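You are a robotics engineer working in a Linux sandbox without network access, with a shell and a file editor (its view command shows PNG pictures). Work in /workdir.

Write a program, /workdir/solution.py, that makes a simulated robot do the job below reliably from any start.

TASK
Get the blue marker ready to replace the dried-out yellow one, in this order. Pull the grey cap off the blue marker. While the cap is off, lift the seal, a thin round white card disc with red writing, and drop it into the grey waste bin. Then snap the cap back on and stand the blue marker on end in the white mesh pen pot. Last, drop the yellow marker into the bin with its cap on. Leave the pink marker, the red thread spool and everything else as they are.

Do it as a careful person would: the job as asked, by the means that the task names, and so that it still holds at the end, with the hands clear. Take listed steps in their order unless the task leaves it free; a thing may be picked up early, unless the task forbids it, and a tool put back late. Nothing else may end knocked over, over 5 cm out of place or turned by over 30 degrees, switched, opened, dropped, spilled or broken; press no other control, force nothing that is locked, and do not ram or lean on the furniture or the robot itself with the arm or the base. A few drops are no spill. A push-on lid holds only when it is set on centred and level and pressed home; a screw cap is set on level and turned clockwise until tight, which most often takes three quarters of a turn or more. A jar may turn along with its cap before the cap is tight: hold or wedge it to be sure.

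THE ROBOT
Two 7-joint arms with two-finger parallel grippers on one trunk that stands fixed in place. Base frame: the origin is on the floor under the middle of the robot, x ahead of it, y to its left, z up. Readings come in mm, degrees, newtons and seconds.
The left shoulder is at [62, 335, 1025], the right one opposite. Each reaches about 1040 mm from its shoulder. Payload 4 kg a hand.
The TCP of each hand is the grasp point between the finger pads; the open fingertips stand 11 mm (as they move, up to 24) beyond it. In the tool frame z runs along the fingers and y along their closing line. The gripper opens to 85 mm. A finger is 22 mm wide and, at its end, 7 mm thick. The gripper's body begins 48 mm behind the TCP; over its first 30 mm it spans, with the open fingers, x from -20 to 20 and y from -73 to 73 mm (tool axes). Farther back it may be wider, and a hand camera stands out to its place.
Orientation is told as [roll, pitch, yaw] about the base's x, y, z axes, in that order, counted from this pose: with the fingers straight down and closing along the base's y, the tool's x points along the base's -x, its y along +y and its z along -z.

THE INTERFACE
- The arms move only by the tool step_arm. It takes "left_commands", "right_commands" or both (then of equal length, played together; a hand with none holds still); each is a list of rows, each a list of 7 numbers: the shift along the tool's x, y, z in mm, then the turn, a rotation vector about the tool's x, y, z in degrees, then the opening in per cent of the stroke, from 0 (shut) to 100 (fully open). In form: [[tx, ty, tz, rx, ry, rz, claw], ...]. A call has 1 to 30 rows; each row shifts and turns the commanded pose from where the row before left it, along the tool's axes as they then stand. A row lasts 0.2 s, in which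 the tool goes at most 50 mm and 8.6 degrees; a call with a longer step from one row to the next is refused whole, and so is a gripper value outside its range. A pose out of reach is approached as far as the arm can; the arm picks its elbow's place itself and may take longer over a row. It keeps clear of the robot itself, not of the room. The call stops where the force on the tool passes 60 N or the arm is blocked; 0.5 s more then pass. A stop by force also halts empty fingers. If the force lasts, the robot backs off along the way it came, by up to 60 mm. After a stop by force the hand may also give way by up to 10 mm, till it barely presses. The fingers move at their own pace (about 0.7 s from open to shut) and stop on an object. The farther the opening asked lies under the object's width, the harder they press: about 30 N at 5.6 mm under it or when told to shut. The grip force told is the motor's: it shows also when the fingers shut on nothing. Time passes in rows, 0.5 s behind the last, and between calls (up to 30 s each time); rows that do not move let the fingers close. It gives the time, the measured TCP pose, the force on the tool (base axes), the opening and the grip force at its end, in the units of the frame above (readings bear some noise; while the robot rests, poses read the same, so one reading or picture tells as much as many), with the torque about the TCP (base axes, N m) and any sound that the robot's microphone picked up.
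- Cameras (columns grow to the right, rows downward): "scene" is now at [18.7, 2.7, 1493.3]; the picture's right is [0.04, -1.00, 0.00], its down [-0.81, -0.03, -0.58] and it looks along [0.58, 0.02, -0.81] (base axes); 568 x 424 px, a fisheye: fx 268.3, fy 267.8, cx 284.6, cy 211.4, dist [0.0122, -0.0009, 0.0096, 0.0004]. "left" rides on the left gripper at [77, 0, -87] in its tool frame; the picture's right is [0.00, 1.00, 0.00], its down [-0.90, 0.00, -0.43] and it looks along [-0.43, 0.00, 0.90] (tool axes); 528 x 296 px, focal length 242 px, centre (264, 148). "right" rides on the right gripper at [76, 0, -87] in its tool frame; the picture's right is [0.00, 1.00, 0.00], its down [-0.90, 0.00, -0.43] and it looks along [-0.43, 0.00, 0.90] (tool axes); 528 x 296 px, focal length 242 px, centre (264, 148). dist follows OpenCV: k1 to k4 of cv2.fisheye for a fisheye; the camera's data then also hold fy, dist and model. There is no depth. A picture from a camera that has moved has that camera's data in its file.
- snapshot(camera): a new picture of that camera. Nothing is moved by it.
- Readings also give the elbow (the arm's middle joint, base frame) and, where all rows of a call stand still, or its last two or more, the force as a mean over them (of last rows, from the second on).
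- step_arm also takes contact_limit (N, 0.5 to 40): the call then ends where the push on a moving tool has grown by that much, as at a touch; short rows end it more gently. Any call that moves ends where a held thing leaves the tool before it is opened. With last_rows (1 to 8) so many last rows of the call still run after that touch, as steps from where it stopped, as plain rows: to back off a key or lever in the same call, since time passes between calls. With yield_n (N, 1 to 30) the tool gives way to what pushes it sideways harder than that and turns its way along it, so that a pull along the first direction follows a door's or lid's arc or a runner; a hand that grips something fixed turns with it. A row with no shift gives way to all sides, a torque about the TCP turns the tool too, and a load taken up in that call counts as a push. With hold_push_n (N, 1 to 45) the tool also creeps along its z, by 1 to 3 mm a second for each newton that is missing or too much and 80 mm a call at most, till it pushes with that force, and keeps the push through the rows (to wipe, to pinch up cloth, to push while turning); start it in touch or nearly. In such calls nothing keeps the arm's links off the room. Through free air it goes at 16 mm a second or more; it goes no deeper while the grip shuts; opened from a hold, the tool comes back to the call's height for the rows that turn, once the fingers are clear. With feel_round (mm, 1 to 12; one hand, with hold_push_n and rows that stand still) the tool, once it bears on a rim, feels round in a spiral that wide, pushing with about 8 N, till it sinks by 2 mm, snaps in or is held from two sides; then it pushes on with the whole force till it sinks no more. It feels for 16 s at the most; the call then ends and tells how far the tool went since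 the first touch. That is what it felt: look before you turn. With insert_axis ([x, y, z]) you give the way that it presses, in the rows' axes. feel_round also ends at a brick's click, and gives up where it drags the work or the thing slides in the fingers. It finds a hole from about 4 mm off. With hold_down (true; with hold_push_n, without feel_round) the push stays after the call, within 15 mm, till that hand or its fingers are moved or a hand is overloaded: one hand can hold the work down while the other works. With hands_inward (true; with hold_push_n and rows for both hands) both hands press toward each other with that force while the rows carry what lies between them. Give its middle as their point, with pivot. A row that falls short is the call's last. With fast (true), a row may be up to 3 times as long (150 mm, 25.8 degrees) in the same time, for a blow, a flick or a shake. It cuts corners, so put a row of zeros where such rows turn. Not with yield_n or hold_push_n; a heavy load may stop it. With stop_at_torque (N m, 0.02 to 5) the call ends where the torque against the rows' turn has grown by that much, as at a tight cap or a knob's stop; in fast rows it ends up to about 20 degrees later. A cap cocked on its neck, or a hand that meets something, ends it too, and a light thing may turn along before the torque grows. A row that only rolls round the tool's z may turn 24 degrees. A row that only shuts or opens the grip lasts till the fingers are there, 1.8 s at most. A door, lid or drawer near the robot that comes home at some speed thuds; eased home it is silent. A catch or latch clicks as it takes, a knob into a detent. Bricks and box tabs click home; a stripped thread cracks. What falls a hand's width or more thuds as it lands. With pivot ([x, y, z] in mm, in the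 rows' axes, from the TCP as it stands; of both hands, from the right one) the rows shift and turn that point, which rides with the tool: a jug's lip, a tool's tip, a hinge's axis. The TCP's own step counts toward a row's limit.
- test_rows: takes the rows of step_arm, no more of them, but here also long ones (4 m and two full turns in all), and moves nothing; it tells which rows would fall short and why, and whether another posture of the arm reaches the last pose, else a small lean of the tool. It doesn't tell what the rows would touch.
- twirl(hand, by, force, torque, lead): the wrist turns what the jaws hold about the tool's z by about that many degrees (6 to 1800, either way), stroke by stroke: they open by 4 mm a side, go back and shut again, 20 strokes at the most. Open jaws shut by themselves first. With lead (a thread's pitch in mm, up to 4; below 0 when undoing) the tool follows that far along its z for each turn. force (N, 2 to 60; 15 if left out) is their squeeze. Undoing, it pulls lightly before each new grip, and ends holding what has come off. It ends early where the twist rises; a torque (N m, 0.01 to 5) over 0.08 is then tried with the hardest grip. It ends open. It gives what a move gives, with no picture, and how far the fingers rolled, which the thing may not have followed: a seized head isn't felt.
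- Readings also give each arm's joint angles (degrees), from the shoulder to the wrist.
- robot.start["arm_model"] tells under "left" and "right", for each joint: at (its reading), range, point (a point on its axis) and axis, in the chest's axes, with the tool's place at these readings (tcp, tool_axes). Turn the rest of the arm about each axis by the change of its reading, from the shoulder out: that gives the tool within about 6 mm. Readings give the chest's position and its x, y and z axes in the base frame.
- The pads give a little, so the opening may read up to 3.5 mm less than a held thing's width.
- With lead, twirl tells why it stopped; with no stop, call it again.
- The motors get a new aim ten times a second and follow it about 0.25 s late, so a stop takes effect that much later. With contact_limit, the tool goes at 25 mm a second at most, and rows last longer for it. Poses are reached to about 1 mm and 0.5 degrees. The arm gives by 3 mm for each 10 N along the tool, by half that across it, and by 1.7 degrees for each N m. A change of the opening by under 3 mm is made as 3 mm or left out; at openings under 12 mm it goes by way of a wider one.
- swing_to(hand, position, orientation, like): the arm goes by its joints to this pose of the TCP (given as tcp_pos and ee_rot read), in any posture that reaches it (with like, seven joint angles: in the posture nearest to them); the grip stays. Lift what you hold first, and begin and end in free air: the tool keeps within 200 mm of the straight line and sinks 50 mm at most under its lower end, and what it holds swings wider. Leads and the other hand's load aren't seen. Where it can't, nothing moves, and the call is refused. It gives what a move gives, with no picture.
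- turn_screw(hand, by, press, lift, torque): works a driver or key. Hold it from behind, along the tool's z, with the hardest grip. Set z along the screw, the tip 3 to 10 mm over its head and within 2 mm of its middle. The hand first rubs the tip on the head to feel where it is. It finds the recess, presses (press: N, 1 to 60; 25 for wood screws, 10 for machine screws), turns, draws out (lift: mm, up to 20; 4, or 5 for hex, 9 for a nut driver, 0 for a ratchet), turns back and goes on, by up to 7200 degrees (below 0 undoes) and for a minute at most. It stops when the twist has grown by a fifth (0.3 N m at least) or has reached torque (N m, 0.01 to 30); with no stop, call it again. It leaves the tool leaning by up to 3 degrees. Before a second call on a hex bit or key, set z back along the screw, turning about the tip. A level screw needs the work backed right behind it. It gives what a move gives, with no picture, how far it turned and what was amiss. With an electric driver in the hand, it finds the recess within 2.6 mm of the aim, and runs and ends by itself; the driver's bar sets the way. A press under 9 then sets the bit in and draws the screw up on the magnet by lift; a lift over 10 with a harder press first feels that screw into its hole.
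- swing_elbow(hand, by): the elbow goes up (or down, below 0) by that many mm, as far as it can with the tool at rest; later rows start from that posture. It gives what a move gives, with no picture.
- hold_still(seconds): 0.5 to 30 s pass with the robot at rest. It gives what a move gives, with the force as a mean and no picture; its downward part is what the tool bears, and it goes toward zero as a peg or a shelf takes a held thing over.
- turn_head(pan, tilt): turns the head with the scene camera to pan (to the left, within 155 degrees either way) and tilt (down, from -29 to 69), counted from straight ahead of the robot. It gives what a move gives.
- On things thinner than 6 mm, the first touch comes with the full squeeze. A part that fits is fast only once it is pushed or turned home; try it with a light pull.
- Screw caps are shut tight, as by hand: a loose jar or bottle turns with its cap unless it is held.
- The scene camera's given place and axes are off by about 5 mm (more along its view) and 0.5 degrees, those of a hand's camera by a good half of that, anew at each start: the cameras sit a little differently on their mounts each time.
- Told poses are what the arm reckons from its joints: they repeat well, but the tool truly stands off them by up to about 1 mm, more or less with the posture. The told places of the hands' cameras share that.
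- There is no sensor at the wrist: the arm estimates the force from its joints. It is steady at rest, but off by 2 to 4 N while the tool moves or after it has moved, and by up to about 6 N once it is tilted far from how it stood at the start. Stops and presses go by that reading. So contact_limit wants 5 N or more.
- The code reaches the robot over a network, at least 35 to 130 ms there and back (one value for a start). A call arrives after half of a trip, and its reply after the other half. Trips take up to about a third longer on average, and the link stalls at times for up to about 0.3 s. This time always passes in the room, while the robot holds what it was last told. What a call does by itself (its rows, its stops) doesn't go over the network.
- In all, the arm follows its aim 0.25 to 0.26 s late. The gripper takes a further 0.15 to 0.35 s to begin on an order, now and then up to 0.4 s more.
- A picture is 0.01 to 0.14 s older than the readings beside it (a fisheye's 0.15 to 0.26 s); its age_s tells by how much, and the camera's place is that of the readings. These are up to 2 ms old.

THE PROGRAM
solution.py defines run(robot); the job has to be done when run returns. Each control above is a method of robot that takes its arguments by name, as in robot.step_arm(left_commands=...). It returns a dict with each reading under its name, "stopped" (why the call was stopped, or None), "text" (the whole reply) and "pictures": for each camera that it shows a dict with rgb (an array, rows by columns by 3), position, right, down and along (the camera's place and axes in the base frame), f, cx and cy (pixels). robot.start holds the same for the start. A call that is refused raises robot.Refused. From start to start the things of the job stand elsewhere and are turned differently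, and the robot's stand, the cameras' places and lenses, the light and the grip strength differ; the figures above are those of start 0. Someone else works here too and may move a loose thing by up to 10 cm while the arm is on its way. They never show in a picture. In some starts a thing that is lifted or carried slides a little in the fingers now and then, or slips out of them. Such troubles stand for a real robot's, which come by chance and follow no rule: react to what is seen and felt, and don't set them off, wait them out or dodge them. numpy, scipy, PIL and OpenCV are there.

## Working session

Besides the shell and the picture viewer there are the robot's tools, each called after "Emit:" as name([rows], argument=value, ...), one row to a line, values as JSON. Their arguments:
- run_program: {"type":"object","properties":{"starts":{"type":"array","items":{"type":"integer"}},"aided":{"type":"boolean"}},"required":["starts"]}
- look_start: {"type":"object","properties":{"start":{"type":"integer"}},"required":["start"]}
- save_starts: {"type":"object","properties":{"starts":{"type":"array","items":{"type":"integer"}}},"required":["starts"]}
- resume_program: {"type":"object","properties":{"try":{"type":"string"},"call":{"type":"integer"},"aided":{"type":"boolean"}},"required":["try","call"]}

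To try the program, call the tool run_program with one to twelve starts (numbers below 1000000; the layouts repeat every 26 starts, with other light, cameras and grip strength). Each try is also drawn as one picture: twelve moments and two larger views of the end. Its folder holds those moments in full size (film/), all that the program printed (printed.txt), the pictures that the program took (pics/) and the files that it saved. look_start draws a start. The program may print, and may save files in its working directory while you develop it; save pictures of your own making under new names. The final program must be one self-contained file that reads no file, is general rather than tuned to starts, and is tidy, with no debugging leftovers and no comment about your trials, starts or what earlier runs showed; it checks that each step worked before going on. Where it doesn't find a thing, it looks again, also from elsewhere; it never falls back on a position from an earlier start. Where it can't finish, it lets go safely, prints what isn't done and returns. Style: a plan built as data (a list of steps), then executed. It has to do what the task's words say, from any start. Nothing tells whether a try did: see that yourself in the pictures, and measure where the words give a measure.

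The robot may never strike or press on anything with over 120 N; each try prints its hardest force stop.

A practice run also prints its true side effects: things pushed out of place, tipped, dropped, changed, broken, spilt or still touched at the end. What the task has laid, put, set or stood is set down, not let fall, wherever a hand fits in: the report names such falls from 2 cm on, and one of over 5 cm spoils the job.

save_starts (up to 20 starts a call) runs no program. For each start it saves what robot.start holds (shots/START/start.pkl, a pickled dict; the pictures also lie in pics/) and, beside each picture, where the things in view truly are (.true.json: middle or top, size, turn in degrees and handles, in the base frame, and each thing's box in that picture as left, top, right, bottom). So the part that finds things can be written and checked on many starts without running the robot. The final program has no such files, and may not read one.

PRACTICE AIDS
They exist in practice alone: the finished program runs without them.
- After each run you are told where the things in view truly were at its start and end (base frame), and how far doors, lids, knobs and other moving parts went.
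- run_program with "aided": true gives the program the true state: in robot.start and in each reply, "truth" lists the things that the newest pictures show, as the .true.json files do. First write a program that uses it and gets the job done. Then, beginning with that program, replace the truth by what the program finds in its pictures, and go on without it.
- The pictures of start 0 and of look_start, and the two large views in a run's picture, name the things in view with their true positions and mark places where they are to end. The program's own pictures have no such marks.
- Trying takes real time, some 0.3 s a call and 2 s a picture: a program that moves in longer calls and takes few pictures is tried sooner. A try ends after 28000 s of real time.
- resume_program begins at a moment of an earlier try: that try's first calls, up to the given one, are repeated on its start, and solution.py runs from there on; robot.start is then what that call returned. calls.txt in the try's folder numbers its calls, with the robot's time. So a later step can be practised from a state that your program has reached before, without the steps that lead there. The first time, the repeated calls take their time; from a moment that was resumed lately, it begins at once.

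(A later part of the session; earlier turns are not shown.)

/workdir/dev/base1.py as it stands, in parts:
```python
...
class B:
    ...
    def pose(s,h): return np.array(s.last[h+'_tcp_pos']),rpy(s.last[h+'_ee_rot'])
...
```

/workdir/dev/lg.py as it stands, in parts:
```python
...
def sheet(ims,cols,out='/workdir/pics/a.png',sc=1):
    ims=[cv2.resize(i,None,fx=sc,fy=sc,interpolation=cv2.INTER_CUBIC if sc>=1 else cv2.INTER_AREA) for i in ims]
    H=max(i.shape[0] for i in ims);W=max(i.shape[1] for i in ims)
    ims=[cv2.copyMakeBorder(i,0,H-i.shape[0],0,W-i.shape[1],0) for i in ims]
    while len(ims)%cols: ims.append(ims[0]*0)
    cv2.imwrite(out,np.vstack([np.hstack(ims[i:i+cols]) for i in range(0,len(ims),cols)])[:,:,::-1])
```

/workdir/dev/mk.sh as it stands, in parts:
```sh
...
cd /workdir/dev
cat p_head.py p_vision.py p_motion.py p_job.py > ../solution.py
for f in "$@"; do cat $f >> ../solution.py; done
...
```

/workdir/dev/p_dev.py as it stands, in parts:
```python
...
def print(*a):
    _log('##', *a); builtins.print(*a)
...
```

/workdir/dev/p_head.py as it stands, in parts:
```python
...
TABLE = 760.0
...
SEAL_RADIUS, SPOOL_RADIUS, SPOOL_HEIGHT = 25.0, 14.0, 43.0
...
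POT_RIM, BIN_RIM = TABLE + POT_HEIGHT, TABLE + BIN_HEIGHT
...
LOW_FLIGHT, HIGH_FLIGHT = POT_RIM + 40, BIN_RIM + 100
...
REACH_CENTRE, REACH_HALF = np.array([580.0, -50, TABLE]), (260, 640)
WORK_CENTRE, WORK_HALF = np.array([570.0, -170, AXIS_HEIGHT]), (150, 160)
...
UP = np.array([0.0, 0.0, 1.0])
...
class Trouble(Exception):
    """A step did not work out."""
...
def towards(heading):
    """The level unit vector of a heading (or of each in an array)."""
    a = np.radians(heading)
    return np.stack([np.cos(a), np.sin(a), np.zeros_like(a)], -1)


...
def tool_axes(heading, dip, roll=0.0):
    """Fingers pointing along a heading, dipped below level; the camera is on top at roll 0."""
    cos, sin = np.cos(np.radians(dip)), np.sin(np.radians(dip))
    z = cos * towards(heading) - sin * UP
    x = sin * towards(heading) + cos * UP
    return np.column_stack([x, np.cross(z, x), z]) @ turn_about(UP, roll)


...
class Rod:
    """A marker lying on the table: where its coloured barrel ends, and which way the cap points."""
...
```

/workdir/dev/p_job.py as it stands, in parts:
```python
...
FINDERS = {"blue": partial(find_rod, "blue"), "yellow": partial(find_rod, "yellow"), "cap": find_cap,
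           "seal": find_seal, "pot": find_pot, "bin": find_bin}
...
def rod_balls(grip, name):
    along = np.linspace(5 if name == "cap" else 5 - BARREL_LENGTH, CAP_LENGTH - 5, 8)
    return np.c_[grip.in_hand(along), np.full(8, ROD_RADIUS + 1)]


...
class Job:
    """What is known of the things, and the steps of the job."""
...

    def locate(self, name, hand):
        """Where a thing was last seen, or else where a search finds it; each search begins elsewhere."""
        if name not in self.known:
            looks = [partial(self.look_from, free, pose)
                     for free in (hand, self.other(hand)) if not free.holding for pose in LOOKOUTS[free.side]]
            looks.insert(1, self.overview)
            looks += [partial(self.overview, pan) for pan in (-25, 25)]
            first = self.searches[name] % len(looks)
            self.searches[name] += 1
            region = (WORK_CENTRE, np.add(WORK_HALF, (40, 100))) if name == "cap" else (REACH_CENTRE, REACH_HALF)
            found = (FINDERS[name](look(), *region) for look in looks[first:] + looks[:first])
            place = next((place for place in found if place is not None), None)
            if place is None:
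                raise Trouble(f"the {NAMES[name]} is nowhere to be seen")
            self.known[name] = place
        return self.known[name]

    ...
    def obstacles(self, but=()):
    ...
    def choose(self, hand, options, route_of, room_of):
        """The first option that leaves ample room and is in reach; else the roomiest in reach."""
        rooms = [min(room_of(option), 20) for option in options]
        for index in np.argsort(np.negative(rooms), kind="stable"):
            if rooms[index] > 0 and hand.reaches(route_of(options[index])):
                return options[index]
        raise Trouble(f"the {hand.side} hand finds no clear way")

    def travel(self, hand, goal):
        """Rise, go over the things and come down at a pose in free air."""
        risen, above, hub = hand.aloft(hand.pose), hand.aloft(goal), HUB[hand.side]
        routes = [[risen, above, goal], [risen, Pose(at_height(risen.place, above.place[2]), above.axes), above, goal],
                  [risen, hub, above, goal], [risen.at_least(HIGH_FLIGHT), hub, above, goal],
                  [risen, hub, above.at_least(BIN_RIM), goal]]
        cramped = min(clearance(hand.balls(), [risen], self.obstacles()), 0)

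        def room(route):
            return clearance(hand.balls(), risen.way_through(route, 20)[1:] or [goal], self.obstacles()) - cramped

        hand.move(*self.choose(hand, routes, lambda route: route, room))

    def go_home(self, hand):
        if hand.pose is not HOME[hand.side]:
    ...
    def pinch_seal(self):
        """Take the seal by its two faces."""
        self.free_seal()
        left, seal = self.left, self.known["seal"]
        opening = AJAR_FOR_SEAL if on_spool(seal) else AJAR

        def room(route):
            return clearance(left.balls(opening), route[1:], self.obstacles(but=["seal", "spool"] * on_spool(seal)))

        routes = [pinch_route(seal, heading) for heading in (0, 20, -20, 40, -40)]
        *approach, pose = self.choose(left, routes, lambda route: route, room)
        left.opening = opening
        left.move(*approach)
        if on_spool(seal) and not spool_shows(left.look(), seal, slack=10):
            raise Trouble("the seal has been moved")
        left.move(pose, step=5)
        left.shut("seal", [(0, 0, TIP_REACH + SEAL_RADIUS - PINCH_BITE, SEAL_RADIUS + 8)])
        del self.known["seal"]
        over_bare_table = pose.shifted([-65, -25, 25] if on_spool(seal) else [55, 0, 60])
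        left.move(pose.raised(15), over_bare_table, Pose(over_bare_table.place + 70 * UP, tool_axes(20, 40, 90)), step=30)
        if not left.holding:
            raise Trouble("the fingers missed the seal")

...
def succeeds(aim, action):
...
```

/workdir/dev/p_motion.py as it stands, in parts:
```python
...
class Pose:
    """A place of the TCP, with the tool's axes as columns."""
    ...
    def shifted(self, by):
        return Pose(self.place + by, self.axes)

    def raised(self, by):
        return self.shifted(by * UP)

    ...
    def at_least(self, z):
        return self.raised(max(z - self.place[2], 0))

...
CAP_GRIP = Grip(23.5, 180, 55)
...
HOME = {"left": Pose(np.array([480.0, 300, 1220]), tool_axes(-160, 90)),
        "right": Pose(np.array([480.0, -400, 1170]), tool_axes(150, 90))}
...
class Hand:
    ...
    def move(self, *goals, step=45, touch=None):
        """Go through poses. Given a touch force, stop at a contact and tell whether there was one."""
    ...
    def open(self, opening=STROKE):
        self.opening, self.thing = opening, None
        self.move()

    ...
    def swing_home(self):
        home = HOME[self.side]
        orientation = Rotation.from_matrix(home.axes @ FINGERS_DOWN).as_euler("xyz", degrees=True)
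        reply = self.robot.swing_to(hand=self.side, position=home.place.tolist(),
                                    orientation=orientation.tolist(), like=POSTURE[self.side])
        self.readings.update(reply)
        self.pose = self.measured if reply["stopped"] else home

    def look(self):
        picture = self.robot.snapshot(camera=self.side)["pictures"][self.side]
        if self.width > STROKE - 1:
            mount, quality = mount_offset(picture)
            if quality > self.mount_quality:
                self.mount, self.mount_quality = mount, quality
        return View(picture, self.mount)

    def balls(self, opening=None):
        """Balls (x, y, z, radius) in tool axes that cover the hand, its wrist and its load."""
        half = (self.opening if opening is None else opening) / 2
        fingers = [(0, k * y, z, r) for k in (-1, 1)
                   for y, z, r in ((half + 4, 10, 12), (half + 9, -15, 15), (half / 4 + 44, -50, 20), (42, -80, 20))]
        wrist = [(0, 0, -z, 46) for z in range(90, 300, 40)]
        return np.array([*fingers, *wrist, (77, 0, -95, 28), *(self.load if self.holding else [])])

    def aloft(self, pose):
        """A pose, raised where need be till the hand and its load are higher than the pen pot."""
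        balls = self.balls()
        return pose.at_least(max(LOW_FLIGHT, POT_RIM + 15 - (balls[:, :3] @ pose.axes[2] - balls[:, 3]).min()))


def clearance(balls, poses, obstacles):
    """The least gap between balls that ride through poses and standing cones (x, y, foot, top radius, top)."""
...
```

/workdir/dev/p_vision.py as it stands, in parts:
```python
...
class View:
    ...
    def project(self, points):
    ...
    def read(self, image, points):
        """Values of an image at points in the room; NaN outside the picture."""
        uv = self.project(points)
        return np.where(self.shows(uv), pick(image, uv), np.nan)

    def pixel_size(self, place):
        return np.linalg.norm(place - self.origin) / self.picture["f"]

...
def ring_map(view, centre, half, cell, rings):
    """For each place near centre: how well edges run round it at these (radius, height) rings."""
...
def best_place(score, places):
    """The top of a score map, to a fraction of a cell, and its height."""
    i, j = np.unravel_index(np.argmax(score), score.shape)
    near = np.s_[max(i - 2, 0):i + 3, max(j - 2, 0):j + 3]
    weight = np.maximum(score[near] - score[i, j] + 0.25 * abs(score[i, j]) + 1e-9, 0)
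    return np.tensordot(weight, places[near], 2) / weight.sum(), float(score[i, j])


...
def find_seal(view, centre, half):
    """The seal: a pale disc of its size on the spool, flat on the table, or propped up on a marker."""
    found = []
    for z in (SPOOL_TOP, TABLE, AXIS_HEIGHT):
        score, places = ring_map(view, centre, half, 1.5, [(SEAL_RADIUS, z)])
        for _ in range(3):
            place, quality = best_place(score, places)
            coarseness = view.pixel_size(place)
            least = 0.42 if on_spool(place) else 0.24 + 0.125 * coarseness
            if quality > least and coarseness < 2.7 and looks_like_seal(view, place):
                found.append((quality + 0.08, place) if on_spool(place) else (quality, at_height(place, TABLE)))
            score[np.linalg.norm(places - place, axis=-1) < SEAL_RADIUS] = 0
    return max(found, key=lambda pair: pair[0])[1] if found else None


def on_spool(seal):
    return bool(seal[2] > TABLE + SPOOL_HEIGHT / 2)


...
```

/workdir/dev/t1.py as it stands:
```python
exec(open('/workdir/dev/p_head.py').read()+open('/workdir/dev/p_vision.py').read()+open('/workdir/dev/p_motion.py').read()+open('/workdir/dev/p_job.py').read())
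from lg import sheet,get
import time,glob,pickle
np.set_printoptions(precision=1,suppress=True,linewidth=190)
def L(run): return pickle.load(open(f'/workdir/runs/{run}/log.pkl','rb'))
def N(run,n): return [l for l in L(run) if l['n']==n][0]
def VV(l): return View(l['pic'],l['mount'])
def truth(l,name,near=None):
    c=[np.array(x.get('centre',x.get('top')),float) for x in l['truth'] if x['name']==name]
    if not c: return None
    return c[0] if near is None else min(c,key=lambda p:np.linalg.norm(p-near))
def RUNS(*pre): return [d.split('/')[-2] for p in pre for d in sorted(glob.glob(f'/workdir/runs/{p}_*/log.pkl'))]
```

Emit:
run_program(starts=[131,132,133,134,135,136,137,138], aided=true)

```text
start 131: the program ran to its end; ended at 220 s after 191 calls; force stops 0; side effects: none; picture: runs/022_start131/film.png
truly, at the start (base frame, mm): marker middle [550.0, -152.0, 768.0], turned -90.0 degrees; round greeting topper middle [550.0, -10.0, 803.0], turned -90.0 degrees; pen pot top [421.0, -492.0, 764.0], turned 15.0 degrees; marker middle [530.0, 88.0, 768.0], turned -90.0 degrees; waste bin middle [489.0, 364.0, 895.0], turned 178.0 degrees
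truly, at the end (base frame, mm): marker middle [421.0, -495.0, 829.0], turned 87.0 degrees; round greeting topper middle [458.0, 360.0, 764.0], turned -85.0 degrees; bin top [489.0, 364.0, 764.0], turned 178.0 degrees; pen pot top [421.0, -492.0, 764.0], turned 15.0 degrees; marker middle [467.0, 350.0, 772.0], turned -170.0 degrees; marker cap middle [421.0, -495.0, 886.0], turned 87.0 degrees; waste bin middle [489.0, 364.0, 895.0], turned 178.0 degrees; pen pot middle [421.0, -492.0, 809.0], turned 15.0 degrees; marker cap middle [477.0, 293.0, 772.0], turned -171.0 degrees
truly, parts that move: gift box lip turns from 0 (shut) to 36 (open) degrees: -0 at the start, -0 to -0 on the way, -0 at the end; tapered flap turns from 90 (shut) to -2 (open) degrees: -2 at the start, -2 to -2 on the way, -2 at the end; gift box side turns from 0 (shut) to 10 (open) degrees: 0 at the start, 0 to 0 on the way, 0 at the end; square flap turns from 90 (shut) to 6 (open) degrees: 6 at the start, 6 to 6 on the way, 6 at the end; rhinestone pack end turns from -30 (shut) to 30 (open) degrees: 16.5 at the start, 16.5 to 16.5 on the way, 16.5 at the end; gift box lip turns from 0 (shut) to 36 (open) degrees: -0 at the start, -0 to -0 on the way, -0 at the end; gift box lip turns from 0 (shut) to 36 (open) degrees: -0 at the start, -0 to -0 on the way, -0 at the end; card blank front turns from 0 (shut) to 150 (open) degrees: 30 at the start, 30 to 30 on the way, 30 at the end
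FAULT ['drop', 'seal', 4]
Could not drop the seal into the bin: INJECTED: the held thing left the tool.
The job is done.

start 132: the program ran to its end; ended at 330 s after 264 calls; force stops 0; side effects: none; picture: runs/022_start132/film.png
truly, at the start (base frame, mm): marker middle [550.0, -102.0, 768.0], turned -90.0 degrees; round greeting topper middle [550.0, 40.0, 803.0], turned -90.0 degrees; pen pot top [620.0, -282.0, 764.0], turned 6.0 degrees; marker middle [530.0, 138.0, 768.0], turned -90.0 degrees
truly, at the end (base frame, mm): marker middle [619.0, -284.0, 829.0], turned 115.0 degrees; round greeting topper middle [501.0, 444.0, 764.0], turned -65.0 degrees; bin top [519.0, 449.0, 764.0], turned -174.0 degrees; marker middle [557.0, 448.0, 772.0], turned -9.0 degrees; marker cap middle [619.0, -284.0, 886.0], turned 115.0 degrees; waste bin middle [519.0, 449.0, 895.0], turned -174.0 degrees; pen pot middle [620.0, -282.0, 809.0], turned 6.0 degrees
truly, parts that move: gift box lip turns from 0 (shut) to 36 (open) degrees: -0 at the start, -0 to -0 on the way, -0 at the end; tapered flap turns from 90 (shut) to -2 (open) degrees: -2 at the start, -2 to -2 on the way, -2 at the end; square flap turns from 90 (shut) to 6 (open) degrees: 6 at the start, 6 to 6 on the way, 6 at the end; gift box side turns from 0 (shut) to 10 (open) degrees: 0 at the start, 0 to 0 on the way, 0 at the end; gift box lip turns from 0 (shut) to 36 (open) degrees: -0 at the start, -0 to -0 on the way, -0 at the end; tapered flap turns from 90 (shut) to -2 (open) degrees: -2 at the start, -2 to -2 on the way, -2 at the end; tapered flap turns from 90 (shut) to -3 (open) degrees: -3 at the start, -3 to -3 on the way, -3 at the end; rhinestone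 pack end turns from -30 (shut) to 30 (open) degrees: 16.5 at the start, 16.5 to 16.5 on the way, 16.5 at the end
FAULT ['drop', 'seal', 4]
Could not drop the seal into the bin: INJECTED: the held thing left the tool.
Could not drop the seal into the bin: the seal is nowhere to be seen.
Could not drop the seal into the bin: stopped in row 7 (left hand): the held thing left the tool; the commanded pose is now the measured one.
The job is done.

start 133: the program ran to its end; ended at 366 s after 311 calls; force stops 0; side effects: none; picture: runs/022_start133/film.png
truly, at the start (base frame, mm): marker middle [600.0, -152.0, 768.0], turned -90.0 degrees; round greeting topper middle [600.0, -10.0, 803.0], turned -90.0 degrees; pen pot top [683.0, -312.0, 764.0], turned 104.0 degrees; marker middle [580.0, 88.0, 768.0], turned -90.0 degrees
truly, at the end (base frame, mm): marker middle [682.0, -311.0, 829.0], turned 157.0 degrees; round greeting topper middle [488.0, 381.0, 764.0], turned -70.0 degrees; bin top [525.0, 383.0, 764.0], turned 86.0 degrees; pen pot top [683.0, -312.0, 764.0], turned 104.0 degrees; marker middle [564.0, 381.0, 772.0], turned -177.0 degrees; waste bin middle [525.0, 383.0, 895.0], turned 86.0 degrees; marker cap middle [682.0, -311.0, 886.0], turned 157.0 degrees; pen pot middle [683.0, -312.0, 809.0], turned 104.0 degrees
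truly, parts that move: gift box lip turns from 0 (shut) to 36 (open) degrees: -0 at the start, -0 to -0 on the way, -0 at the end; tapered flap turns from 90 (shut) to -2 (open) degrees: -2 at the start, -2 to -2 on the way, -2 at the end; gift box side turns from 0 (shut) to 10 (open) degrees: 0 at the start, 0 to 0 on the way, 0 at the end; square flap turns from 90 (shut) to 6 (open) degrees: 6 at the start, 6 to 6 on the way, 6 at the end; rhinestone pack end turns from -30 (shut) to 30 (open) degrees: 16.5 at the start, 16.5 to 16.5 on the way, 16.5 at the end; gift box lip turns from 0 (shut) to 36 (open) degrees: -0 at the start, -0 to -0 on the way, -0 at the end; gift box lip turns from 0 (shut) to 36 (open) degrees: -0 at the start, -0 to -0 on the way, -0 at the end; card blank front turns from 0 (shut) to 150 (open) degrees: 30 at the start, 30 to 30 on the way, 30 at the end
FAULT ['drop', 'seal', 4]
Could not drop the seal into the bin: INJECTED: the held thing left the tool.
Could not drop the seal into the bin: stopped in row 5 (left hand): the held thing left the tool; the commanded pose is now the measured one.
Could not stand the blue marker in the pen pot: stopped in row 4 (right hand): the held thing left the tool; the commanded pose is now the measured one.
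The job is done.

start 134: the program ran to its end; ended at 240 s after 199 calls; force stops 0; side effects: none; picture: runs/022_start134/film.png
truly, at the start (base frame, mm): marker middle [650.0, -202.0, 768.0], turned -90.0 degrees; round greeting topper middle [650.0, -60.0, 803.0], turned -90.0 degrees; pen pot top [505.0, -462.0, 764.0], turned -9.0 degrees; marker middle [630.0, 38.0, 768.0], turned -90.0 degrees; waste bin middle [567.0, 264.0, 895.0], turned 92.0 degrees
truly, at the end (base frame, mm): marker middle [507.0, -466.0, 829.0], turned 94.0 degrees; round greeting topper middle [534.0, 267.0, 764.0], turned -62.0 degrees; bin top [567.0, 264.0, 764.0], turned 92.0 degrees; pen pot top [505.0, -462.0, 764.0], turned -9.0 degrees; marker middle [595.0, 266.0, 772.0], turned -21.0 degrees; marker cap middle [507.0, -466.0, 886.0], turned 94.0 degrees; waste bin middle [567.0, 264.0, 895.0], turned 92.0 degrees; pen pot middle [505.0, -462.0, 809.0], turned -9.0 degrees
truly, parts that move: gift box lip turns from 0 (shut) to 36 (open) degrees: -0 at the start, -0 to -0 on the way, -0 at the end; tapered flap turns from 90 (shut) to -2 (open) degrees: -2 at the start, -2 to -2 on the way, -2 at the end; gift box side turns from 0 (shut) to 10 (open) degrees: 0 at the start, 0 to 0 on the way, 0 at the end; square flap turns from 90 (shut) to 6 (open) degrees: 6 at the start, 6 to 6 on the way, 6 at the end; rhinestone pack end turns from -30 (shut) to 30 (open) degrees: 16.5 at the start, 16.5 to 16.5 on the way, 16.5 at the end; gift box lip turns from 0 (shut) to 36 (open) degrees: -0 at the start, -0 to -0 on the way, -0 at the end; gift box lip turns from 0 (shut) to 36 (open) degrees: -0 at the start, -0 to -0 on the way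, -0 at the end; card blank front turns from 0 (shut) to 150 (open) degrees: 30 at the start, 30 to 30 on the way, 30 at the end
FAULT ['drop', 'seal', 11]
Could not drop the seal into the bin: INJECTED: the held thing left the tool.
The job is done.

start 135: the program ran to its end; ended at 238 s after 192 calls; force stops 0; side effects: none; picture: runs/022_start135/film.png
truly, at the start (base frame, mm): marker middle [550.0, -152.0, 768.0], turned -90.0 degrees; round greeting topper middle [550.0, -10.0, 803.0], turned -90.0 degrees; pen pot top [466.0, -568.0, 764.0], turned -17.0 degrees; marker middle [530.0, 88.0, 768.0], turned -90.0 degrees
truly, at the end (base frame, mm): marker middle [466.0, -570.0, 829.0], turned 80.0 degrees; round greeting topper middle [453.0, 383.0, 764.0], turned -51.0 degrees; bin top [485.0, 383.0, 764.0], turned -107.0 degrees; pen pot top [466.0, -568.0, 764.0], turned -17.0 degrees; marker middle [519.0, 399.0, 772.0], turned 9.0 degrees; marker cap middle [466.0, -570.0, 886.0], turned 80.0 degrees; waste bin middle [485.0, 383.0, 895.0], turned -107.0 degrees; pen pot middle [466.0, -568.0, 809.0], turned -17.0 degrees
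truly, parts that move: gift box lip turns from 0 (shut) to 36 (open) degrees: -0 at the start, -0 to -0 on the way, -0 at the end; tapered flap turns from 90 (shut) to -2 (open) degrees: -2 at the start, -2 to -2 on the way, -2 at the end; gift box side turns from 0 (shut) to 10 (open) degrees: 0 at the start, 0 to 0 on the way, 0 at the end; square flap turns from 90 (shut) to 6 (open) degrees: 6 at the start, 6 to 6 on the way, 6 at the end; rhinestone pack end turns from -30 (shut) to 30 (open) degrees: 16.5 at the start, 16.5 to 16.5 on the way, 16.5 at the end; gift box lip turns from 0 (shut) to 36 (open) degrees: -0 at the start, -0 to -0 on the way, -0 at the end; card blank front turns from 0 (shut) to 150 (open) degrees: 30 at the start, 30 to 30 on the way, 30 at the end
FAULT ['drop', 'seal', 14]
Could not drop the seal into the bin: INJECTED: the held thing left the tool.
The job is done.

start 136: the program ran to its end; ended at 67 s after 102 calls; force stops 0; side effects: none; picture: runs/022_start136/film.png
truly, at the start (base frame, mm): marker middle [650.0, -202.0, 768.0], turned -90.0 degrees; round greeting topper middle [650.0, -60.0, 803.0], turned -90.0 degrees; pen pot top [588.0, -550.0, 764.0], turned -170.0 degrees; marker middle [630.0, 38.0, 768.0], turned -90.0 degrees
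truly, at the end (base frame, mm): marker middle [650.0, -202.0, 768.0], turned -90.0 degrees; round greeting topper middle [589.0, -76.0, 760.0], turned -88.0 degrees; pen pot top [588.0, -550.0, 764.0], turned -170.0 degrees; marker middle [630.0, 38.0, 768.0], turned -90.0 degrees; thread spool middle [650.0, -60.0, 781.0], turned -90.0 degrees; marker cap middle [630.0, -19.0, 768.0], turned -90.0 degrees; marker cap middle [648.0, -309.0, 768.0], turned -90.0 degrees; glue cap middle [790.0, 115.0, 861.0], turned -70.0 degrees; gift box lip middle [845.0, -144.0, 783.0], turned to -0.0 degrees (shut 0.0, open 36.0); glue bottle middle [790.0, 115.0, 816.0], turned -70.0 degrees; waste bin middle [602.0, 283.0, 895.0], turned 172.0 degrees; gift box lip middle [871.0, -119.0, 783.0], turned to -0.0 degrees (shut 0.0, open 36.0); unfinished gift box middle [858.0, -167.0, 780.0], turned 44.0 degrees; pen pot middle [588.0, -550.0, 809.0], turned -170.0 degrees; tapered flap middle [902.0, -202.0, 815.0], turned to -2.0 degrees (shut 90.0, open -2.0)
truly, parts that move: gift box lip turns from 0 (shut) to 36 (open) degrees: -0 at the start, -0 to -0 on the way, -0 at the end; tapered flap turns from 90 (shut) to -2 (open) degrees: -2 at the start, -2 to -2 on the way, -2 at the end; gift box side turns from 0 (shut) to 10 (open) degrees: 0 at the start, 0 to 0 on the way, 0 at the end; square flap turns from 90 (shut) to 6 (open) degrees: 6 at the start, 6 to 6 on the way, 6 at the end; rhinestone pack end turns from -30 (shut) to 30 (open) degrees: 16.5 at the start, 16.5 to 16.5 on the way, 16.5 at the end; gift box lip turns from 0 (shut) to 36 (open) degrees: -0 at the start, -0 to -0 on the way, -0 at the end; gift box lip turns from 0 (shut) to 36 (open) degrees: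 -0 at the start, -0 to -0 on the way, -0 at the end
FAULT ['drop', 'seal', 2]
Could not drop the seal into the bin: INJECTED: the held thing left the tool.
Could not take the left hand clear: the left hand finds no clear way.
Could not drop the seal into the bin: the left hand finds no clear way.
Could not take the left hand clear: the left hand finds no clear way.
Could not drop the seal into the bin: the left hand finds no clear way.
Could not take the left hand clear: the left hand finds no clear way.
Could not drop the seal into the bin: the left hand finds no clear way.
Could not take the left hand clear: the left hand finds no clear way.
Could not drop the seal into the bin: the left hand finds no clear way.
Could not take the left hand clear: the left hand finds no clear way.
Could not take the left hand clear: the left hand finds no clear way.
Not done: drop the seal into the bin; snap the cap back on; stand the blue marker in the pen pot; drop the yellow marker into the bin.

start 137: the program ran to its end; ended at 251 s after 206 calls; force stops 0; side effects: none; picture: runs/022_start137/film.png
truly, at the start (base frame, mm): marker middle [650.0, -202.0, 768.0], turned -90.0 degrees; round greeting topper middle [650.0, -60.0, 803.0], turned -90.0 degrees; pen pot top [721.0, -440.0, 764.0], turned 158.0 degrees; marker middle [630.0, 38.0, 768.0], turned -90.0 degrees
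truly, at the end (base frame, mm): marker middle [721.0, -441.0, 829.0], turned 101.0 degrees; round greeting topper middle [606.0, 328.0, 764.0], turned -49.0 degrees; bin top [620.0, 330.0, 764.0], turned 174.0 degrees; pen pot top [721.0, -440.0, 764.0], turned 158.0 degrees; marker middle [598.0, 336.0, 772.0], turned 2.0 degrees; waste bin middle [620.0, 330.0, 895.0], turned 174.0 degrees; marker cap middle [721.0, -441.0, 886.0], turned 101.0 degrees; pen pot middle [721.0, -440.0, 809.0], turned 158.0 degrees
truly, parts that move: gift box lip turns from 0 (shut) to 36 (open) degrees: -0 at the start, -0 to -0 on the way, -0 at the end; tapered flap turns from 90 (shut) to -2 (open) degrees: -2 at the start, -2 to -2 on the way, -2 at the end; rhinestone pack end turns from -30 (shut) to 30 (open) degrees: 16.5 at the start, 16.5 to 16.5 on the way, 16.5 at the end; gift box lip turns from 0 (shut) to 36 (open) degrees: -0 at the start, -0 to -0 on the way, -0 at the end; gift box lip turns from 0 (shut) to 36 (open) degrees: -0 at the start, -0 to -0 on the way, -0 at the end; square flap turns from 90 (shut) to 6 (open) degrees: 6 at the start, 6 to 6 on the way, 6 at the end; gift box side turns from 0 (shut) to 10 (open) degrees: 0 at the start, 0 to 0 on the way, 0 at the end
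FAULT ['drop', 'seal', 11]
Could not drop the seal into the bin: INJECTED: the held thing left the tool.
The job is done.

start 138: the program ran to its end; ended at 217 s after 191 calls; force stops 0; side effects: none; picture: runs/022_start138/film.png
truly, at the start (base frame, mm): marker middle [650.0, -102.0, 768.0], turned -90.0 degrees; round greeting topper middle [650.0, 40.0, 803.0], turned -90.0 degrees; pen pot top [638.0, -393.0, 764.0], turned -16.0 degrees; marker middle [630.0, 138.0, 768.0], turned -90.0 degrees
truly, at the end (base frame, mm): marker middle [640.0, -393.0, 829.0], turned 104.0 degrees; round greeting topper middle [651.0, 361.0, 765.0], turned -103.0 degrees; bin top [617.0, 363.0, 764.0], turned -7.0 degrees; marker middle [623.0, 370.0, 772.0], turned -169.0 degrees; marker cap middle [640.0, -393.0, 886.0], turned 104.0 degrees; waste bin middle [617.0, 363.0, 895.0], turned -7.0 degrees; pen pot middle [638.0, -393.0, 809.0], turned -16.0 degrees
truly, parts that move: gift box lip turns from 0 (shut) to 36 (open) degrees: -0 at the start, -0 to -0 on the way, -0 at the end; tapered flap turns from 90 (shut) to -2 (open) degrees: -2 at the start, -2 to -2 on the way, -2 at the end; gift box side turns from 0 (shut) to 10 (open) degrees: 0 at the start, 0 to 0 on the way, 0 at the end; square flap turns from 90 (shut) to 6 (open) degrees: 6 at the start, 6 to 6 on the way, 6 at the end; rhinestone pack end turns from -30 (shut) to 30 (open) degrees: 16.5 at the start, 16.5 to 16.5 on the way, 16.5 at the end; gift box lip turns from 0 (shut) to 36 (open) degrees: -0 at the start, -0 to -0 on the way, -0 at the end; gift box lip turns from 0 (shut) to 36 (open) degrees: -0 at the start, -0 to -0 on the way, -0 at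 the end; card blank front turns from 0 (shut) to 150 (open) degrees: 30 at the start, 30 to 30 on the way, 30 at the end
FAULT ['drop', 'seal', 6]
Could not drop the seal into the bin: INJECTED: the held thing left the tool.
The job is done.
```

```bash
cd /workdir/runs && grep -A14 "INJ" 022_start136/log.txt | sed 's/<[a-z_<]*//' | cut -c1-330 | head -16; for s in 131 132 133 134 135 137 138; do echo "== $s"; grep -B9 "shut<pinch" 022_start$s/log.txt | grep "snap\|edge\|shut" | sed 's/<[a-z_<]*//; s/ q \[.*//' | cut -c1-100| tail -n +3;  grep "held thing left the tool; " 022_start$s/log.txt | grep -v "##" | cut -c1-90; done
```

```text
## Could not drop the seal into the bin: INJECTED: the held thing left the tool.
44 l open 52.5 [549.  -85.8 861. ] F [1.3, 1.6, 0.7] w 38.1 q [ 80  58  24 100 -91 -44 115]
45 l let_go 53.8 [483.7 -91.6 887.1] F [2.7, 1.9, 0.8] w 38.1 q [ 87  53  21 104 -97 -50 117]
46 l open 55.4 [484.2 -91.5 886.9] F [1.4, 0.6, 1.4] w 85.1 q [ 86  53  21 104 -97 -50 118]
47 test reaches left hand would fall short: row 2, 3 (row 2: joint 7 at its end (1 is at the shoulder); short by 333.0 mm and 67.0 degrees; another posture of the arm reaches the last pose)
48 test reaches left hand would fall short: row 2, 3, 4 (row 2: joint 7 at its end (1 is at the shoulder); short by 198.0 mm and 67.0 degrees; another posture of the arm reaches the last pose)
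49 test reaches left hand would fall short: row 3, 4 (row 3: joint 6, 7 at its end (1 is at the shoulder); short by 305.0 mm and 87.0 degrees; another posture of the arm reaches the last pose)
50 test reaches left hand would fall short: row 3, 4 (row 3: joint 6, 7 at its end (1 is at the shoulder); short by 305.0 mm and 87.0 degrees; another posture of the arm reaches the last pose)
51 test reaches left hand would fall short: row 3, 4 (row 3: joint 6, 7 at its end (1 is at the shoulder); short by 305.0 mm and 87.0 degrees; another posture of the arm reaches the last pose)
## Could not take the left hand clear: the left hand finds no clear way.
52 test reaches left hand would fall short: row 2, 3, 4 (row 2: joint 7 at its end (1 is at the shoulder); short by 77.0 mm and 23.0 degrees; another posture of the arm reaches the last pose)
53 test reaches left hand would fall short: row 3, 4 (row 3: joint 6, 7 at its end (1 is at the shoulder); short by 285.0 mm and 26.0 degrees; another posture of the arm reaches the last pose)
54 test reaches left hand would fall short: row 3, 4 (row 3: joint 6, 7 at its end (1 is at the shoulder); short by 285.0 mm and 26.0 degrees; another posture of the arm reaches the last pose)
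55 test reaches left hand would fall short: row 3, 4 (row 3: joint 6, 7 at its end (1 is at the shoulder); short by 285.0 mm and 26.0 degrees; another posture of the arm reaches the last pose)
56 test reaches left hand would fall short: row 2, 3 (row 2: joint 7 at its end (1 is at the shoulder); short by 215.0 mm and 29.0 degrees; another posture of the arm reaches the last pose)
== 131
41 l shut 45.4 [513.1 -11.1 817.4] F [-2.0, -0.4, -0.8] w 0.3
100 snap left sight round gree[377, -32, 760]/-87.0/180
   = edge 369.4374403891979
104 l shut 129.2 [339.2 -32.7 777.7] F [-1.2, -0.6, 0.2] w 0.3
== 132
63 l shut 73.7 [513.4  39.6 817.9] F [-2.3, 0.4, 1.3] w 0.5
130 snap left sight round gree[380, 13, 760]/-80.0/0
   = edge 370.09926990547376
134 l shut 166.1 [343.   14.5 778.2] F [-3.7, 0.7, 3.0] w 0.5
178 snap left sight round gree[378, 11, 760]/-80.0/0
   = edge 370.1145191472594
182 l shut 234.4 [341.8  11.4 778.4] F [-2.7, -0.1, 2.4] w 0.5
135 l pinch_seal<bin_seal 167.9 [398.2  13.1 872.7] F [-1.5, -0.2, 1.2] w 0.0 q [ 75  45  
== 133
63 l shut 69.0 [564.1 -11.  818.3] F [1.6, 1.1, 1.0] w 0.4
122 snap left sight round gree[429, -24, 760]/-84.0/180
   = edge 420.73263769456275
126 l shut 154.0 [391.6 -25.5 778. ] F [1.3, 0.9, 0.6] w 0.4
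185 snap left sight round gree[429, -7, 760]/-76.0/0
   = edge 420.67422699575644
189 l shut 232.0 [391.8  -7.2 777.6] F [1.8, -0.1, 1.8] w 0.4
130 l travel<carry_seal<bin_seal 158.1 [ 448.   -24.7 1053. ] F [0.9, 0.5, 1.2] w 0.0 q [ 
235 r travel<sight<hover_by_pot 281.8 [ 546.8 -219.4  909.3] F [2.2, 1.4, 0.9] w 0.0 q [ -
== 134
43 l shut 46.7 [616.  -72.8 818.2] F [-0.3, -1.9, 0.9] w 0.5
111 snap left sight round gree[477, -95, 760]/-53.0/180
   = edge 470.64505045355367
115 l shut 139.6 [441.  -95.6 778.1] F [-0.9, -2.2, -0.8] w 0.5
== 135
41 l shut 51.0 [512.1  -9.1 818.1] F [-1.8, -3.4, -1.7] w 0.5
103 snap left sight round gree[377, 64, 760]/-57.0/180
   = edge 368.6547200359885
107 l shut 137.6 [339.2  64.  778.2] F [0.3, -4.2, 2.2] w 0.5
== 137
49 l shut 56.3 [616.4 -71.9 818.8] F [-1.1, -0.5, -2.9] w 0.3
120 snap left sight round gree[478, -94, 760]/-48.0/180
   = edge 471.053744184132
124 l shut 150.6 [441.1 -94.1 778.3] F [0.4, -0.5, -2.1] w 0.3
== 138
41 l shut 42.4 [613.8  40.  818.6] F [-1.6, -0.6, 0.3] w 0.3
100 snap left sight round gree[478, 31, 760]/-75.0/180 marker cap[651, -209, 768]/47.0/90
   = edge 471.8996403677657
104 l shut 125.3 [443.7  31.4 778.5] F [-1.7, 0.1, 1.7] w 0.3
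```

```bash
cd /workdir/runs && sed -n '/INJ/,/nowhere/p' 022_start132/log.txt | grep "snap\|=\|##" | sed 's/<[a-z_<]*//' | cut -c1-150; sed -n '/nowhere/,$p' 022_start132/log.txt | grep "snap\|=\|##" | sed 's/<[a-z_<]*//' | cut -c1-150 | head -12
```

```text
## Could not drop the seal into the bin: INJECTED: the held thing left the tool.
74 snap left sight round gree[460, 14, 760]/-79.0/0
   = sight  [ 518.9  449.  1030. ]
   = is_binned False 
76 snap scene overview
79 snap left look_from
85 snap left look_from
90 snap scene overview
92 snap scene overview
93 snap left look_from marker cap[828, -301, 768]/172.0/90
## Could not drop the seal into the bin: the seal is nowhere to be seen.
## Could not drop the seal into the bin: the seal is nowhere to be seen.
96 snap left sight
   = sight  [ 519.5  448.9 1030. ]
   = is_binned False 
99 snap left look_from
   = locate  [459.5  13.8 760. ]
106 snap left sight
   = sight  [459.4  13.4 760. ]
   = edge 370.6981867699128
   = slide_seal None 
118 snap left sight round gree[402, 13, 760]/-79.0/0 marker cap[480, -207, 768]/3.0/90
   = sight  [401.4  13.5 760. ]
```

```bash
cd /workdir/runs && grep -B12 "INJ" 022_start136/log.txt | sed 's/<[a-z_<]*//' | cut -c1-230 | head -13; for d in 018_* 019_* 022_*; do echo $d $(grep -m1 -A3 "shut<pinch" $d/log.txt | grep -o "\[[ 0-9.-]*\] F\| q \[[^]]*\]" | sed -n '1,2p;4p;6p' | tr -d '\n'); done
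```

```text
30 l open 31.4 [ 650.3 -173.   785. ] F [-0.2, -1.2, 1.7] w 37.7 q [ 28  69  -3  47 -36  52  81]
31 l let_go 32.9 [ 650.  -133.   842.3] F [0.2, 0.0, 1.8] w 37.7 q [ 25  62  -2  53 -36  55  83]
32 l open 34.5 [ 649.9 -132.9  842.7] F [0.4, 0.0, 1.5] w 85.1 q [ 25  61  -2  53 -36  55  83]
   = is_binned False [649.3 -59.3 803. ]
35 l travel 37.4 [640.  -63.2 890.7] F [1.1, 1.6, 1.1] w 85.1 q [62 56 38 62 -6 54 31]
36 snap left sight
   = sight  [650.6 -60.8 803. ]
38 l pinch_seal 40.1 [589.3 -61.5 817.9] F [1.2, 1.4, 2.6] w 27.4 q [101  94  74 103   4  -4 -10]
39 snap left pinch_seal
40 l pinch_seal 41.8 [613.7 -61.1 818.8] F [-0.7, 0.7, 0.9] w 27.4 q [ 97  94  74 101   4  -5 -10]
41 l shut 43.2 [613.6 -61.1 818.9] F [-0.5, 0.7, 0.8] w 0.4 q [ 97  94  74 101   4  -5 -10]
43 l pinch_seal 51.0 [549.1 -85.8 861. ] F [1.2, 1.5, 0.5] w 0.0 q [ 80  58  24 100 -91 -44 115]
## Could not drop the seal into the bin: INJECTED: the held thing left the tool.
018_start200 [512.2 -10.9 817.9] F q [ 71 63 7 117 113 68 -92] q [ 70 57 7 119 112 67 -88] q [ 54 34 -13 100 58 59 -31]
018_start201 [562.7 -10. 818.3] F q [ 63 63 6 113 119 67 -89] q [ 63 57 6 115 118 66 -85] q [ 47 37 -16 94 60 60 -26]
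018_start202 [563.2 40.5 818.4] F q [ 65 64 13 121 126 66 -100] q [ 66 57 15 123 125 64 -97] q [ 52 31 -3 103 57 50 -24]
018_start203 [617. -21.2 818.2] F q [ 93 90 69 87 8 26 -15] q [ 93 85 70 89 9 26 -12] q [80 46 48 87 6 40 18]
018_start204 [616.3 -22.8 818.2] F q [ 93 89 69 87 8 26 -15] q [ 94 85 71 89 7 26 -10] q [80 47 48 87 6 41 18]
018_start205 [562.7 -10.9 817.8] F q [ 63 63 6 113 119 67 -89] q [ 64 57 7 115 118 65 -86] q [ 48 37 -15 94 60 59 -26]
018_start206 [563.6 39.7 818.5] F q [ 62 63 9 121 125 69 -98] q [ 62 57 10 123 125 66 -94] q [ 50 31 -6 103 59 50 -26]
018_start207 [615.7 -8.3 821.1] F q [ 96 94 73 109 -5 -15 -1] q [ 96 87 74 111 -1 -15 2] q [80 45 48 90 7 38 19]
018_start208 [614.5 -11. 818. ] F q [ 96 94 73 109 -4 -14 -1] q [ 96 88 74 111 -1 -14 1] q [80 45 48 90 7 39 18]
018_start209 [513.4 -11. 818.1] F q [ 70 63 7 117 113 69 -92] q [ 71 56 7 119 112 66 -88] q [ 54 34 -12 99 58 60 -31]
019_start120 [563.7 -60. 818.2] F q [ 70 64 12 105 111 60 -83] q [ 71 61 13 106 110 58 -81] q [ 60 43 -8 89 65 65 -35]
019_start122 [513.3 -11. 817.8] F q [ 70 63 6 117 113 69 -92] q [ 70 59 6 119 113 68 -90] q [ 61 37 -10 103 67 64 -43]
019_start126 [614.1 -10.7 818.7] F q [ 96 94 73 109 -4 -14 -2] q [ 96 90 74 110 -2 -14 0] q [ 96 90 74 110 -2 -14 0]
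019_start127 [563.4 -11. 818.4] F q [ 64 63 7 113 119 67 -89] q [ 64 59 7 114 118 66 -87] q [ 54 39 -14 98 71 64 -40]
019_start128 [562.7 39.3 818.4] F q [ 48 64 -10 120 127 83 -87] q [ 47 60 -10 122 126 81 -85] q [ 33 41 -39 106 83 76 -47]
019_start130 [613.1 -10.3 817.9] F q [ 96 94 73 109 -4 -14 -2] q [ 96 90 74 110 -2 -14 0] q [90 53 59 95 7 33 12]
022_start131 [513.1 -11.1 817.4] F q [ 70 63 7 117 113 68 -92] q [ 67 43 -8 105 76 64 -54] q [ 67 43 -8 105 76 64 -54]
022_start132 [513.4 39.6 817.9] F q [ 57 64 -6 125 121 83 -94] q [ 55 42 -21 114 84 70 -62] q [ 55 42 -21 114 84 70 -62]
022_start133 [564.1 -11. 818.3] F q [ 63 63 6 113 119 67 -89] q [ 62 44 -6 101 78 61 -50] q [ 62 44 -6 101 78 61 -50]
022_start134 [616. -72.8 818.2] F q [ 91 88 66 76 13 35 -17] q [88 58 52 78 9 45 6] q [87 40 56 68 13 64 21]
022_start135 [512.1 -9.1 818.1] F q [ 70 63 7 118 114 68 -93] q [ 63 40 -10 99 66 66 -44] q [ 51 10 -12 101 55 72 -12]
022_start136 [613.6 -61.1 818.9] F q [ 97 94 74 101 4 -5 -10] q [ 80 58 24 100 -91 -44 115] q [ 80 58 24 100 -91 -44 115]
022_start137 [616.4 -71.9 818.8] F q [ 91 88 66 76 11 35 -16] q [88 58 52 78 9 45 6] q [86 40 56 66 13 64 21]
022_start138 [613.8 40. 818.6] F q [ 93 92 69 116 -11 -25 7] q [ 94 57 67 100 -10 28 26] q [ 94 57 67 100 -10 28 26]
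```

```bash
cd /workdir/dev && cat > t36.py <<'EOF'
exec(open('t1.py').read())
ims=[]
for n in (79,85,93,99):
    l=N('022_start132',n); v=VV(l); c=np.array([460,14,760.]); 
    score,places=ring_map(v,c,40,1.5,[(SEAL_RADIUS,TABLE)]); p,q=best_place(score,places)
    pal=v.rgb.min(2)
    inner, outer = (v.read(pal, p + (SEAL_RADIUS + by) * towards(np.arange(0, 360, 10))) for by in (-5, 6))
    print(n,v.origin,p,q,v.pixel_size(c),(inner>1.07*outer).mean(),np.median(np.abs(np.diff(inner))) / np.median(inner),np.percentile(inner,80))
    im=l['pic']['rgb'].copy(); cv2.circle(im,tuple(map(int,v.project(c))),22,(255,0,0),1); ims.append(im)
sheet(ims,2)
EOF
python t36.py
```

```text
79 [ 518.5   -6.9 1221.5] [459.5  13.8 760. ] 0.4312812387943268 1.9275115088133656 0.8055555555555556 0.002132365 218.1063
85 [ 538.2 -140.7 1186.4] [459.7  13.2 760. ] 0.4078701138496399 1.9049339887029326 0.8333333333333334 0.002484056 202.77457
93 [ 407.2  277.  1305.6] [458.5  13.1 760. ] 0.4914219379425049 2.516341380314165 0.6111111111111112 nan nan
99 [ 517.2   -8.4 1221.6] [459.6  13.8 760. ] 0.5263164043426514 1.9275128898942149 0.9722222222222222 0.0016668772 225.41437
```

View /workdir/pics/a.png

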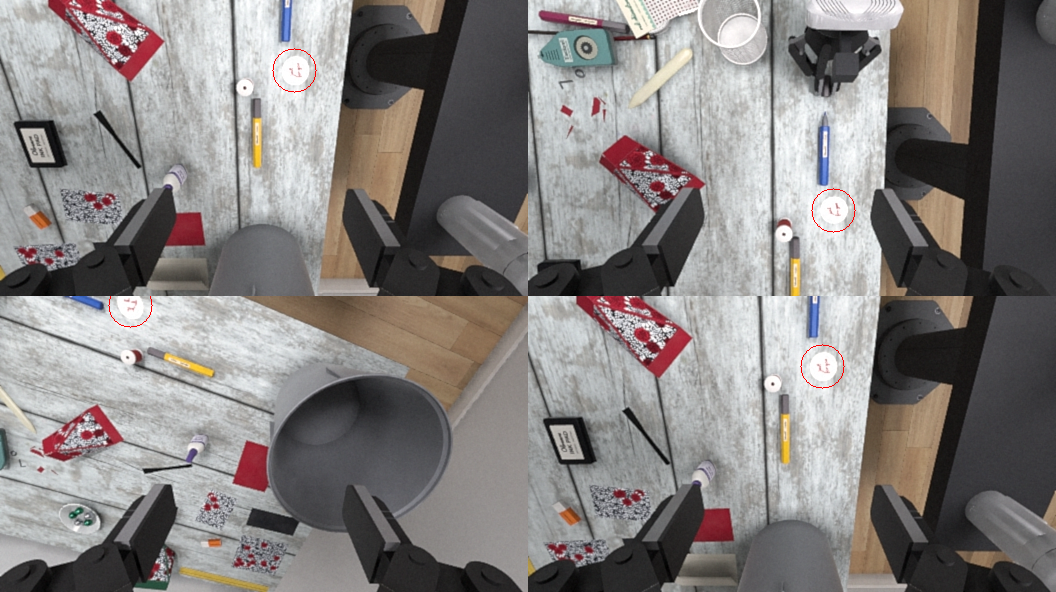

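```bash
cd /workdir/dev && python - <<'EOF'
s=open('p_vision.py').read()
s=s.replace("least = 0.42 if on_spool(place) else 0.24 + 0.125 * coarseness","least = 0.42 if on_spool(place) else max(0.35, 0.25 * coarseness - 0.13)")
open('p_vision.py','w').write(s)

s=open('p_job.py').read()
s=s.replace('''            region = (WORK_CENTRE, np.add(WORK_HALF, (40, 100))) if name == "cap" else (REACH_CENTRE, REACH_HALF)
            found = (FINDERS[name](look(), *region) for look in looks[first:] + looks[:first])
''','''            found = (FINDERS[name](look(), *self.region_of(name)) for look in looks[first:] + looks[:first])
''')
s=s.replace('''    def locate(self, name, hand):''','''    def region_of(self, name):
        """Where to search for a thing: a lost cap or seal can only be about where the hands have had it."""
        if name == "cap":
            return WORK_CENTRE, np.add(WORK_HALF, (40, 100))
        if name == "seal" and "spool" in self.known:
            return self.known["spool"] + [-60, 150, 0], (180, 400)
        return REACH_CENTRE, REACH_HALF

    def locate(self, name, hand):''')
s=s.replace('''        hand.move(*self.choose(hand, routes, lambda route: route, room))

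''','''        try:
            route = self.choose(hand, routes, lambda route: route, room)
        except Trouble:
            if hand.pose is HOME[hand.side]:
                raise
            self.unwind(hand)
            return self.travel(hand, goal)
        hand.move(*route)

    def unwind(self, hand):
        """Out of an awkward posture: rise as high as the arm can, and swing home by the joints."""
        poses = [hand.aloft(hand.pose).at_least(z) for z in np.linspace(HIGH_FLIGHT + 80, BIN_RIM, 4)]
        hand.move(self.choose(hand, poses, lambda pose: [pose],
                              lambda pose: clearance(hand.balls(), [pose], self.obstacles())))
        hand.swing_home()

''')
s=s.replace('''        over_bare_table = pose.shifted([-65, -25, 25] if on_spool(seal) else [55, 0, 60])
        left.move(pose.raised(15), over_bare_table, Pose(over_bare_table.place + 70 * UP, tool_axes(20, 40, 90)), step=30)
''','''        over_bare_table = pose.place + ([-60, -25, 50] if on_spool(seal) else [55, 0, 70])
        left.move(pose.raised(15), Pose(over_bare_table, tool_axes(20, 32, 90)),
                  Pose(over_bare_table + 55 * UP, tool_axes(20, 40, 90)), step=30)
''')
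s=s.replace("for heading in (0, 20, -20, 40, -40)]","for heading in (20, 0, -20, 40, -40)]")
open('p_job.py','w').write(s)

s=open('p_motion.py').read()
s=s.replace('''        self.pose = self.measured if reply["stopped"] else home
''','''        self.pose = self.measured if reply["stopped"] else home
        if reply["stopped"]:
            raise Trouble(reply["stopped"])
''')
open('p_motion.py','w').write(s)
EOF
cat > x3.py <<'EOF'

def _run(robot):
    job = Job(robot); R, Lh = job.right, job.left
    R.opening, R.thing, R.load, R.picked_up_at = 0, 'cap', rod_balls(CAP_GRIP, 'cap'), R.pose
    S = np.array([R.pose.place[0], R.pose.place[1] + 254.5, 803.])
    job.known.update(spool=S, blue=Rod(np.array([S[0], S[1] - 181, 768.]), -90.), bin=np.array([602,283,1030.]))
    succeeds('x', partial(job.go_home, Lh))
EOF
./mk.sh p_dev.py x3.py
```

```text
1401 ../solution.py
```

Emit:
resume_program(try="022_start136", call=46, aided=true)

```text
start 136: the program ran to its end; ended at 69 s after 11 calls; force stops 0; side effects: blue marker/cap is still touched; picture: runs/023_start136/film.png
truly, at the start (base frame, mm): marker middle [650.0, -202.0, 768.0], turned -90.0 degrees; round greeting topper middle [650.0, -60.0, 803.0], turned -90.0 degrees; pen pot top [588.0, -550.0, 764.0], turned -170.0 degrees; marker middle [630.0, 38.0, 768.0], turned -90.0 degrees
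truly, at the end (base frame, mm): marker middle [650.0, -202.0, 768.0], turned -90.0 degrees; round greeting topper middle [589.0, -76.0, 760.0], turned -88.0 degrees; pen pot top [588.0, -550.0, 764.0], turned -170.0 degrees; marker middle [630.0, 38.0, 768.0], turned -90.0 degrees; marker cap middle [649.0, -309.0, 768.0], turned -8.0 degrees; bone folder middle [865.0, -317.0, 763.0], turned -139.0 degrees; rhinestone pack end middle [823.0, -460.0, 766.0], turned to 16.5 degrees (shut -30.0, open 30.0); pen pot middle [588.0, -550.0, 809.0], turned -170.0 degrees; thread spool middle [650.0, -60.0, 781.0], turned -90.0 degrees; spool of white ribbon middle [874.0, -429.0, 765.0], turned -125.0 degrees; unfinished gift box middle [858.0, -167.0, 780.0], turned 44.0 degrees; pack of red rhinestones middle [875.0, -434.0, 771.0], turned -64.0 degrees; gift box lip middle [845.0, -144.0, 783.0], turned to -0.0 degrees (shut 0.0, open 36.0); tapered flap middle [902.0, -202.0, 815.0], turned to -2.0 degrees (shut 90.0, open -2.0); marker cap middle [630.0, -19.0, 768.0], turned -90.0 degrees; gift box lip middle [871.0, -119.0, 783.0], turned to -0.0 degrees (shut 0.0, open 36.0)
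truly, parts that move: gift box lip turns from 0 (shut) to 36 (open) degrees: -0 at the start, -0 to -0 on the way, -0 at the end; tapered flap turns from 90 (shut) to -2 (open) degrees: -2 at the start, -2 to -2 on the way, -2 at the end; gift box side turns from 0 (shut) to 10 (open) degrees: 0 at the start, 0 to 0 on the way, 0 at the end; square flap turns from 90 (shut) to 6 (open) degrees: 6 at the start, 6 to 6 on the way, 6 at the end; rhinestone pack end turns from -30 (shut) to 30 (open) degrees: 16.5 at the start, 16.5 to 16.5 on the way, 16.5 at the end; gift box lip turns from 0 (shut) to 36 (open) degrees: -0 at the start, -0 to -0 on the way, -0 at the end
```

```bash
cd /workdir/runs && cut -c1-200 023_start136/log.txt | tail -12
```

```text
1 test reaches<choose<travel left hand would fall short: row 2, 3 (row 2: joint 7 at its end (1 is at the shoulder); short by 333.0 mm and 67.0 degrees; another posture of the arm reaches the last pos
2 test reaches<choose<travel left hand would fall short: row 2, 3, 4 (row 2: joint 7 at its end (1 is at the shoulder); short by 198.0 mm and 67.0 degrees; another posture of the arm reaches the last 
3 test reaches<choose<travel left hand would fall short: row 3, 4 (row 3: joint 6, 7 at its end (1 is at the shoulder); short by 305.0 mm and 87.0 degrees; another posture of the arm reaches the last 
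4 test reaches<choose<travel left hand would fall short: row 3, 4 (row 3: joint 6, 7 at its end (1 is at the shoulder); short by 305.0 mm and 87.0 degrees; another posture of the arm reaches the last 
5 test reaches<choose<travel left hand would fall short: row 3, 4 (row 3: joint 6, 7 at its end (1 is at the shoulder); short by 305.0 mm and 87.0 degrees; another posture of the arm reaches the last 
7 l unwind<travel<go_home 58.0 [ 483.4  -90.9 1210.3] F [2.4, 0.7, 0.2] w 85.1 q [  85   23   18   84 -115  -67  171]
8 l swing_home<unwind<travel 67.6 [ 479.6  300.2 1219.9] F [1.4, -0.1, 0.1] w 85.1 q [  4  17   1  54   0 109 156]
10 l travel<travel<go_home 68.4 [ 479.7  300.  1220. ] F [1.3, -0.1, 0.2] w 85.1 q [  4  17   1  54   0 109 156]
11 l swing_home<go_home<_run 69.2 [ 479.7  300.  1219.9] F [1.5, -0.1, 0.0] w 85.1 q [  4  17   1  54   0 109 156]
```

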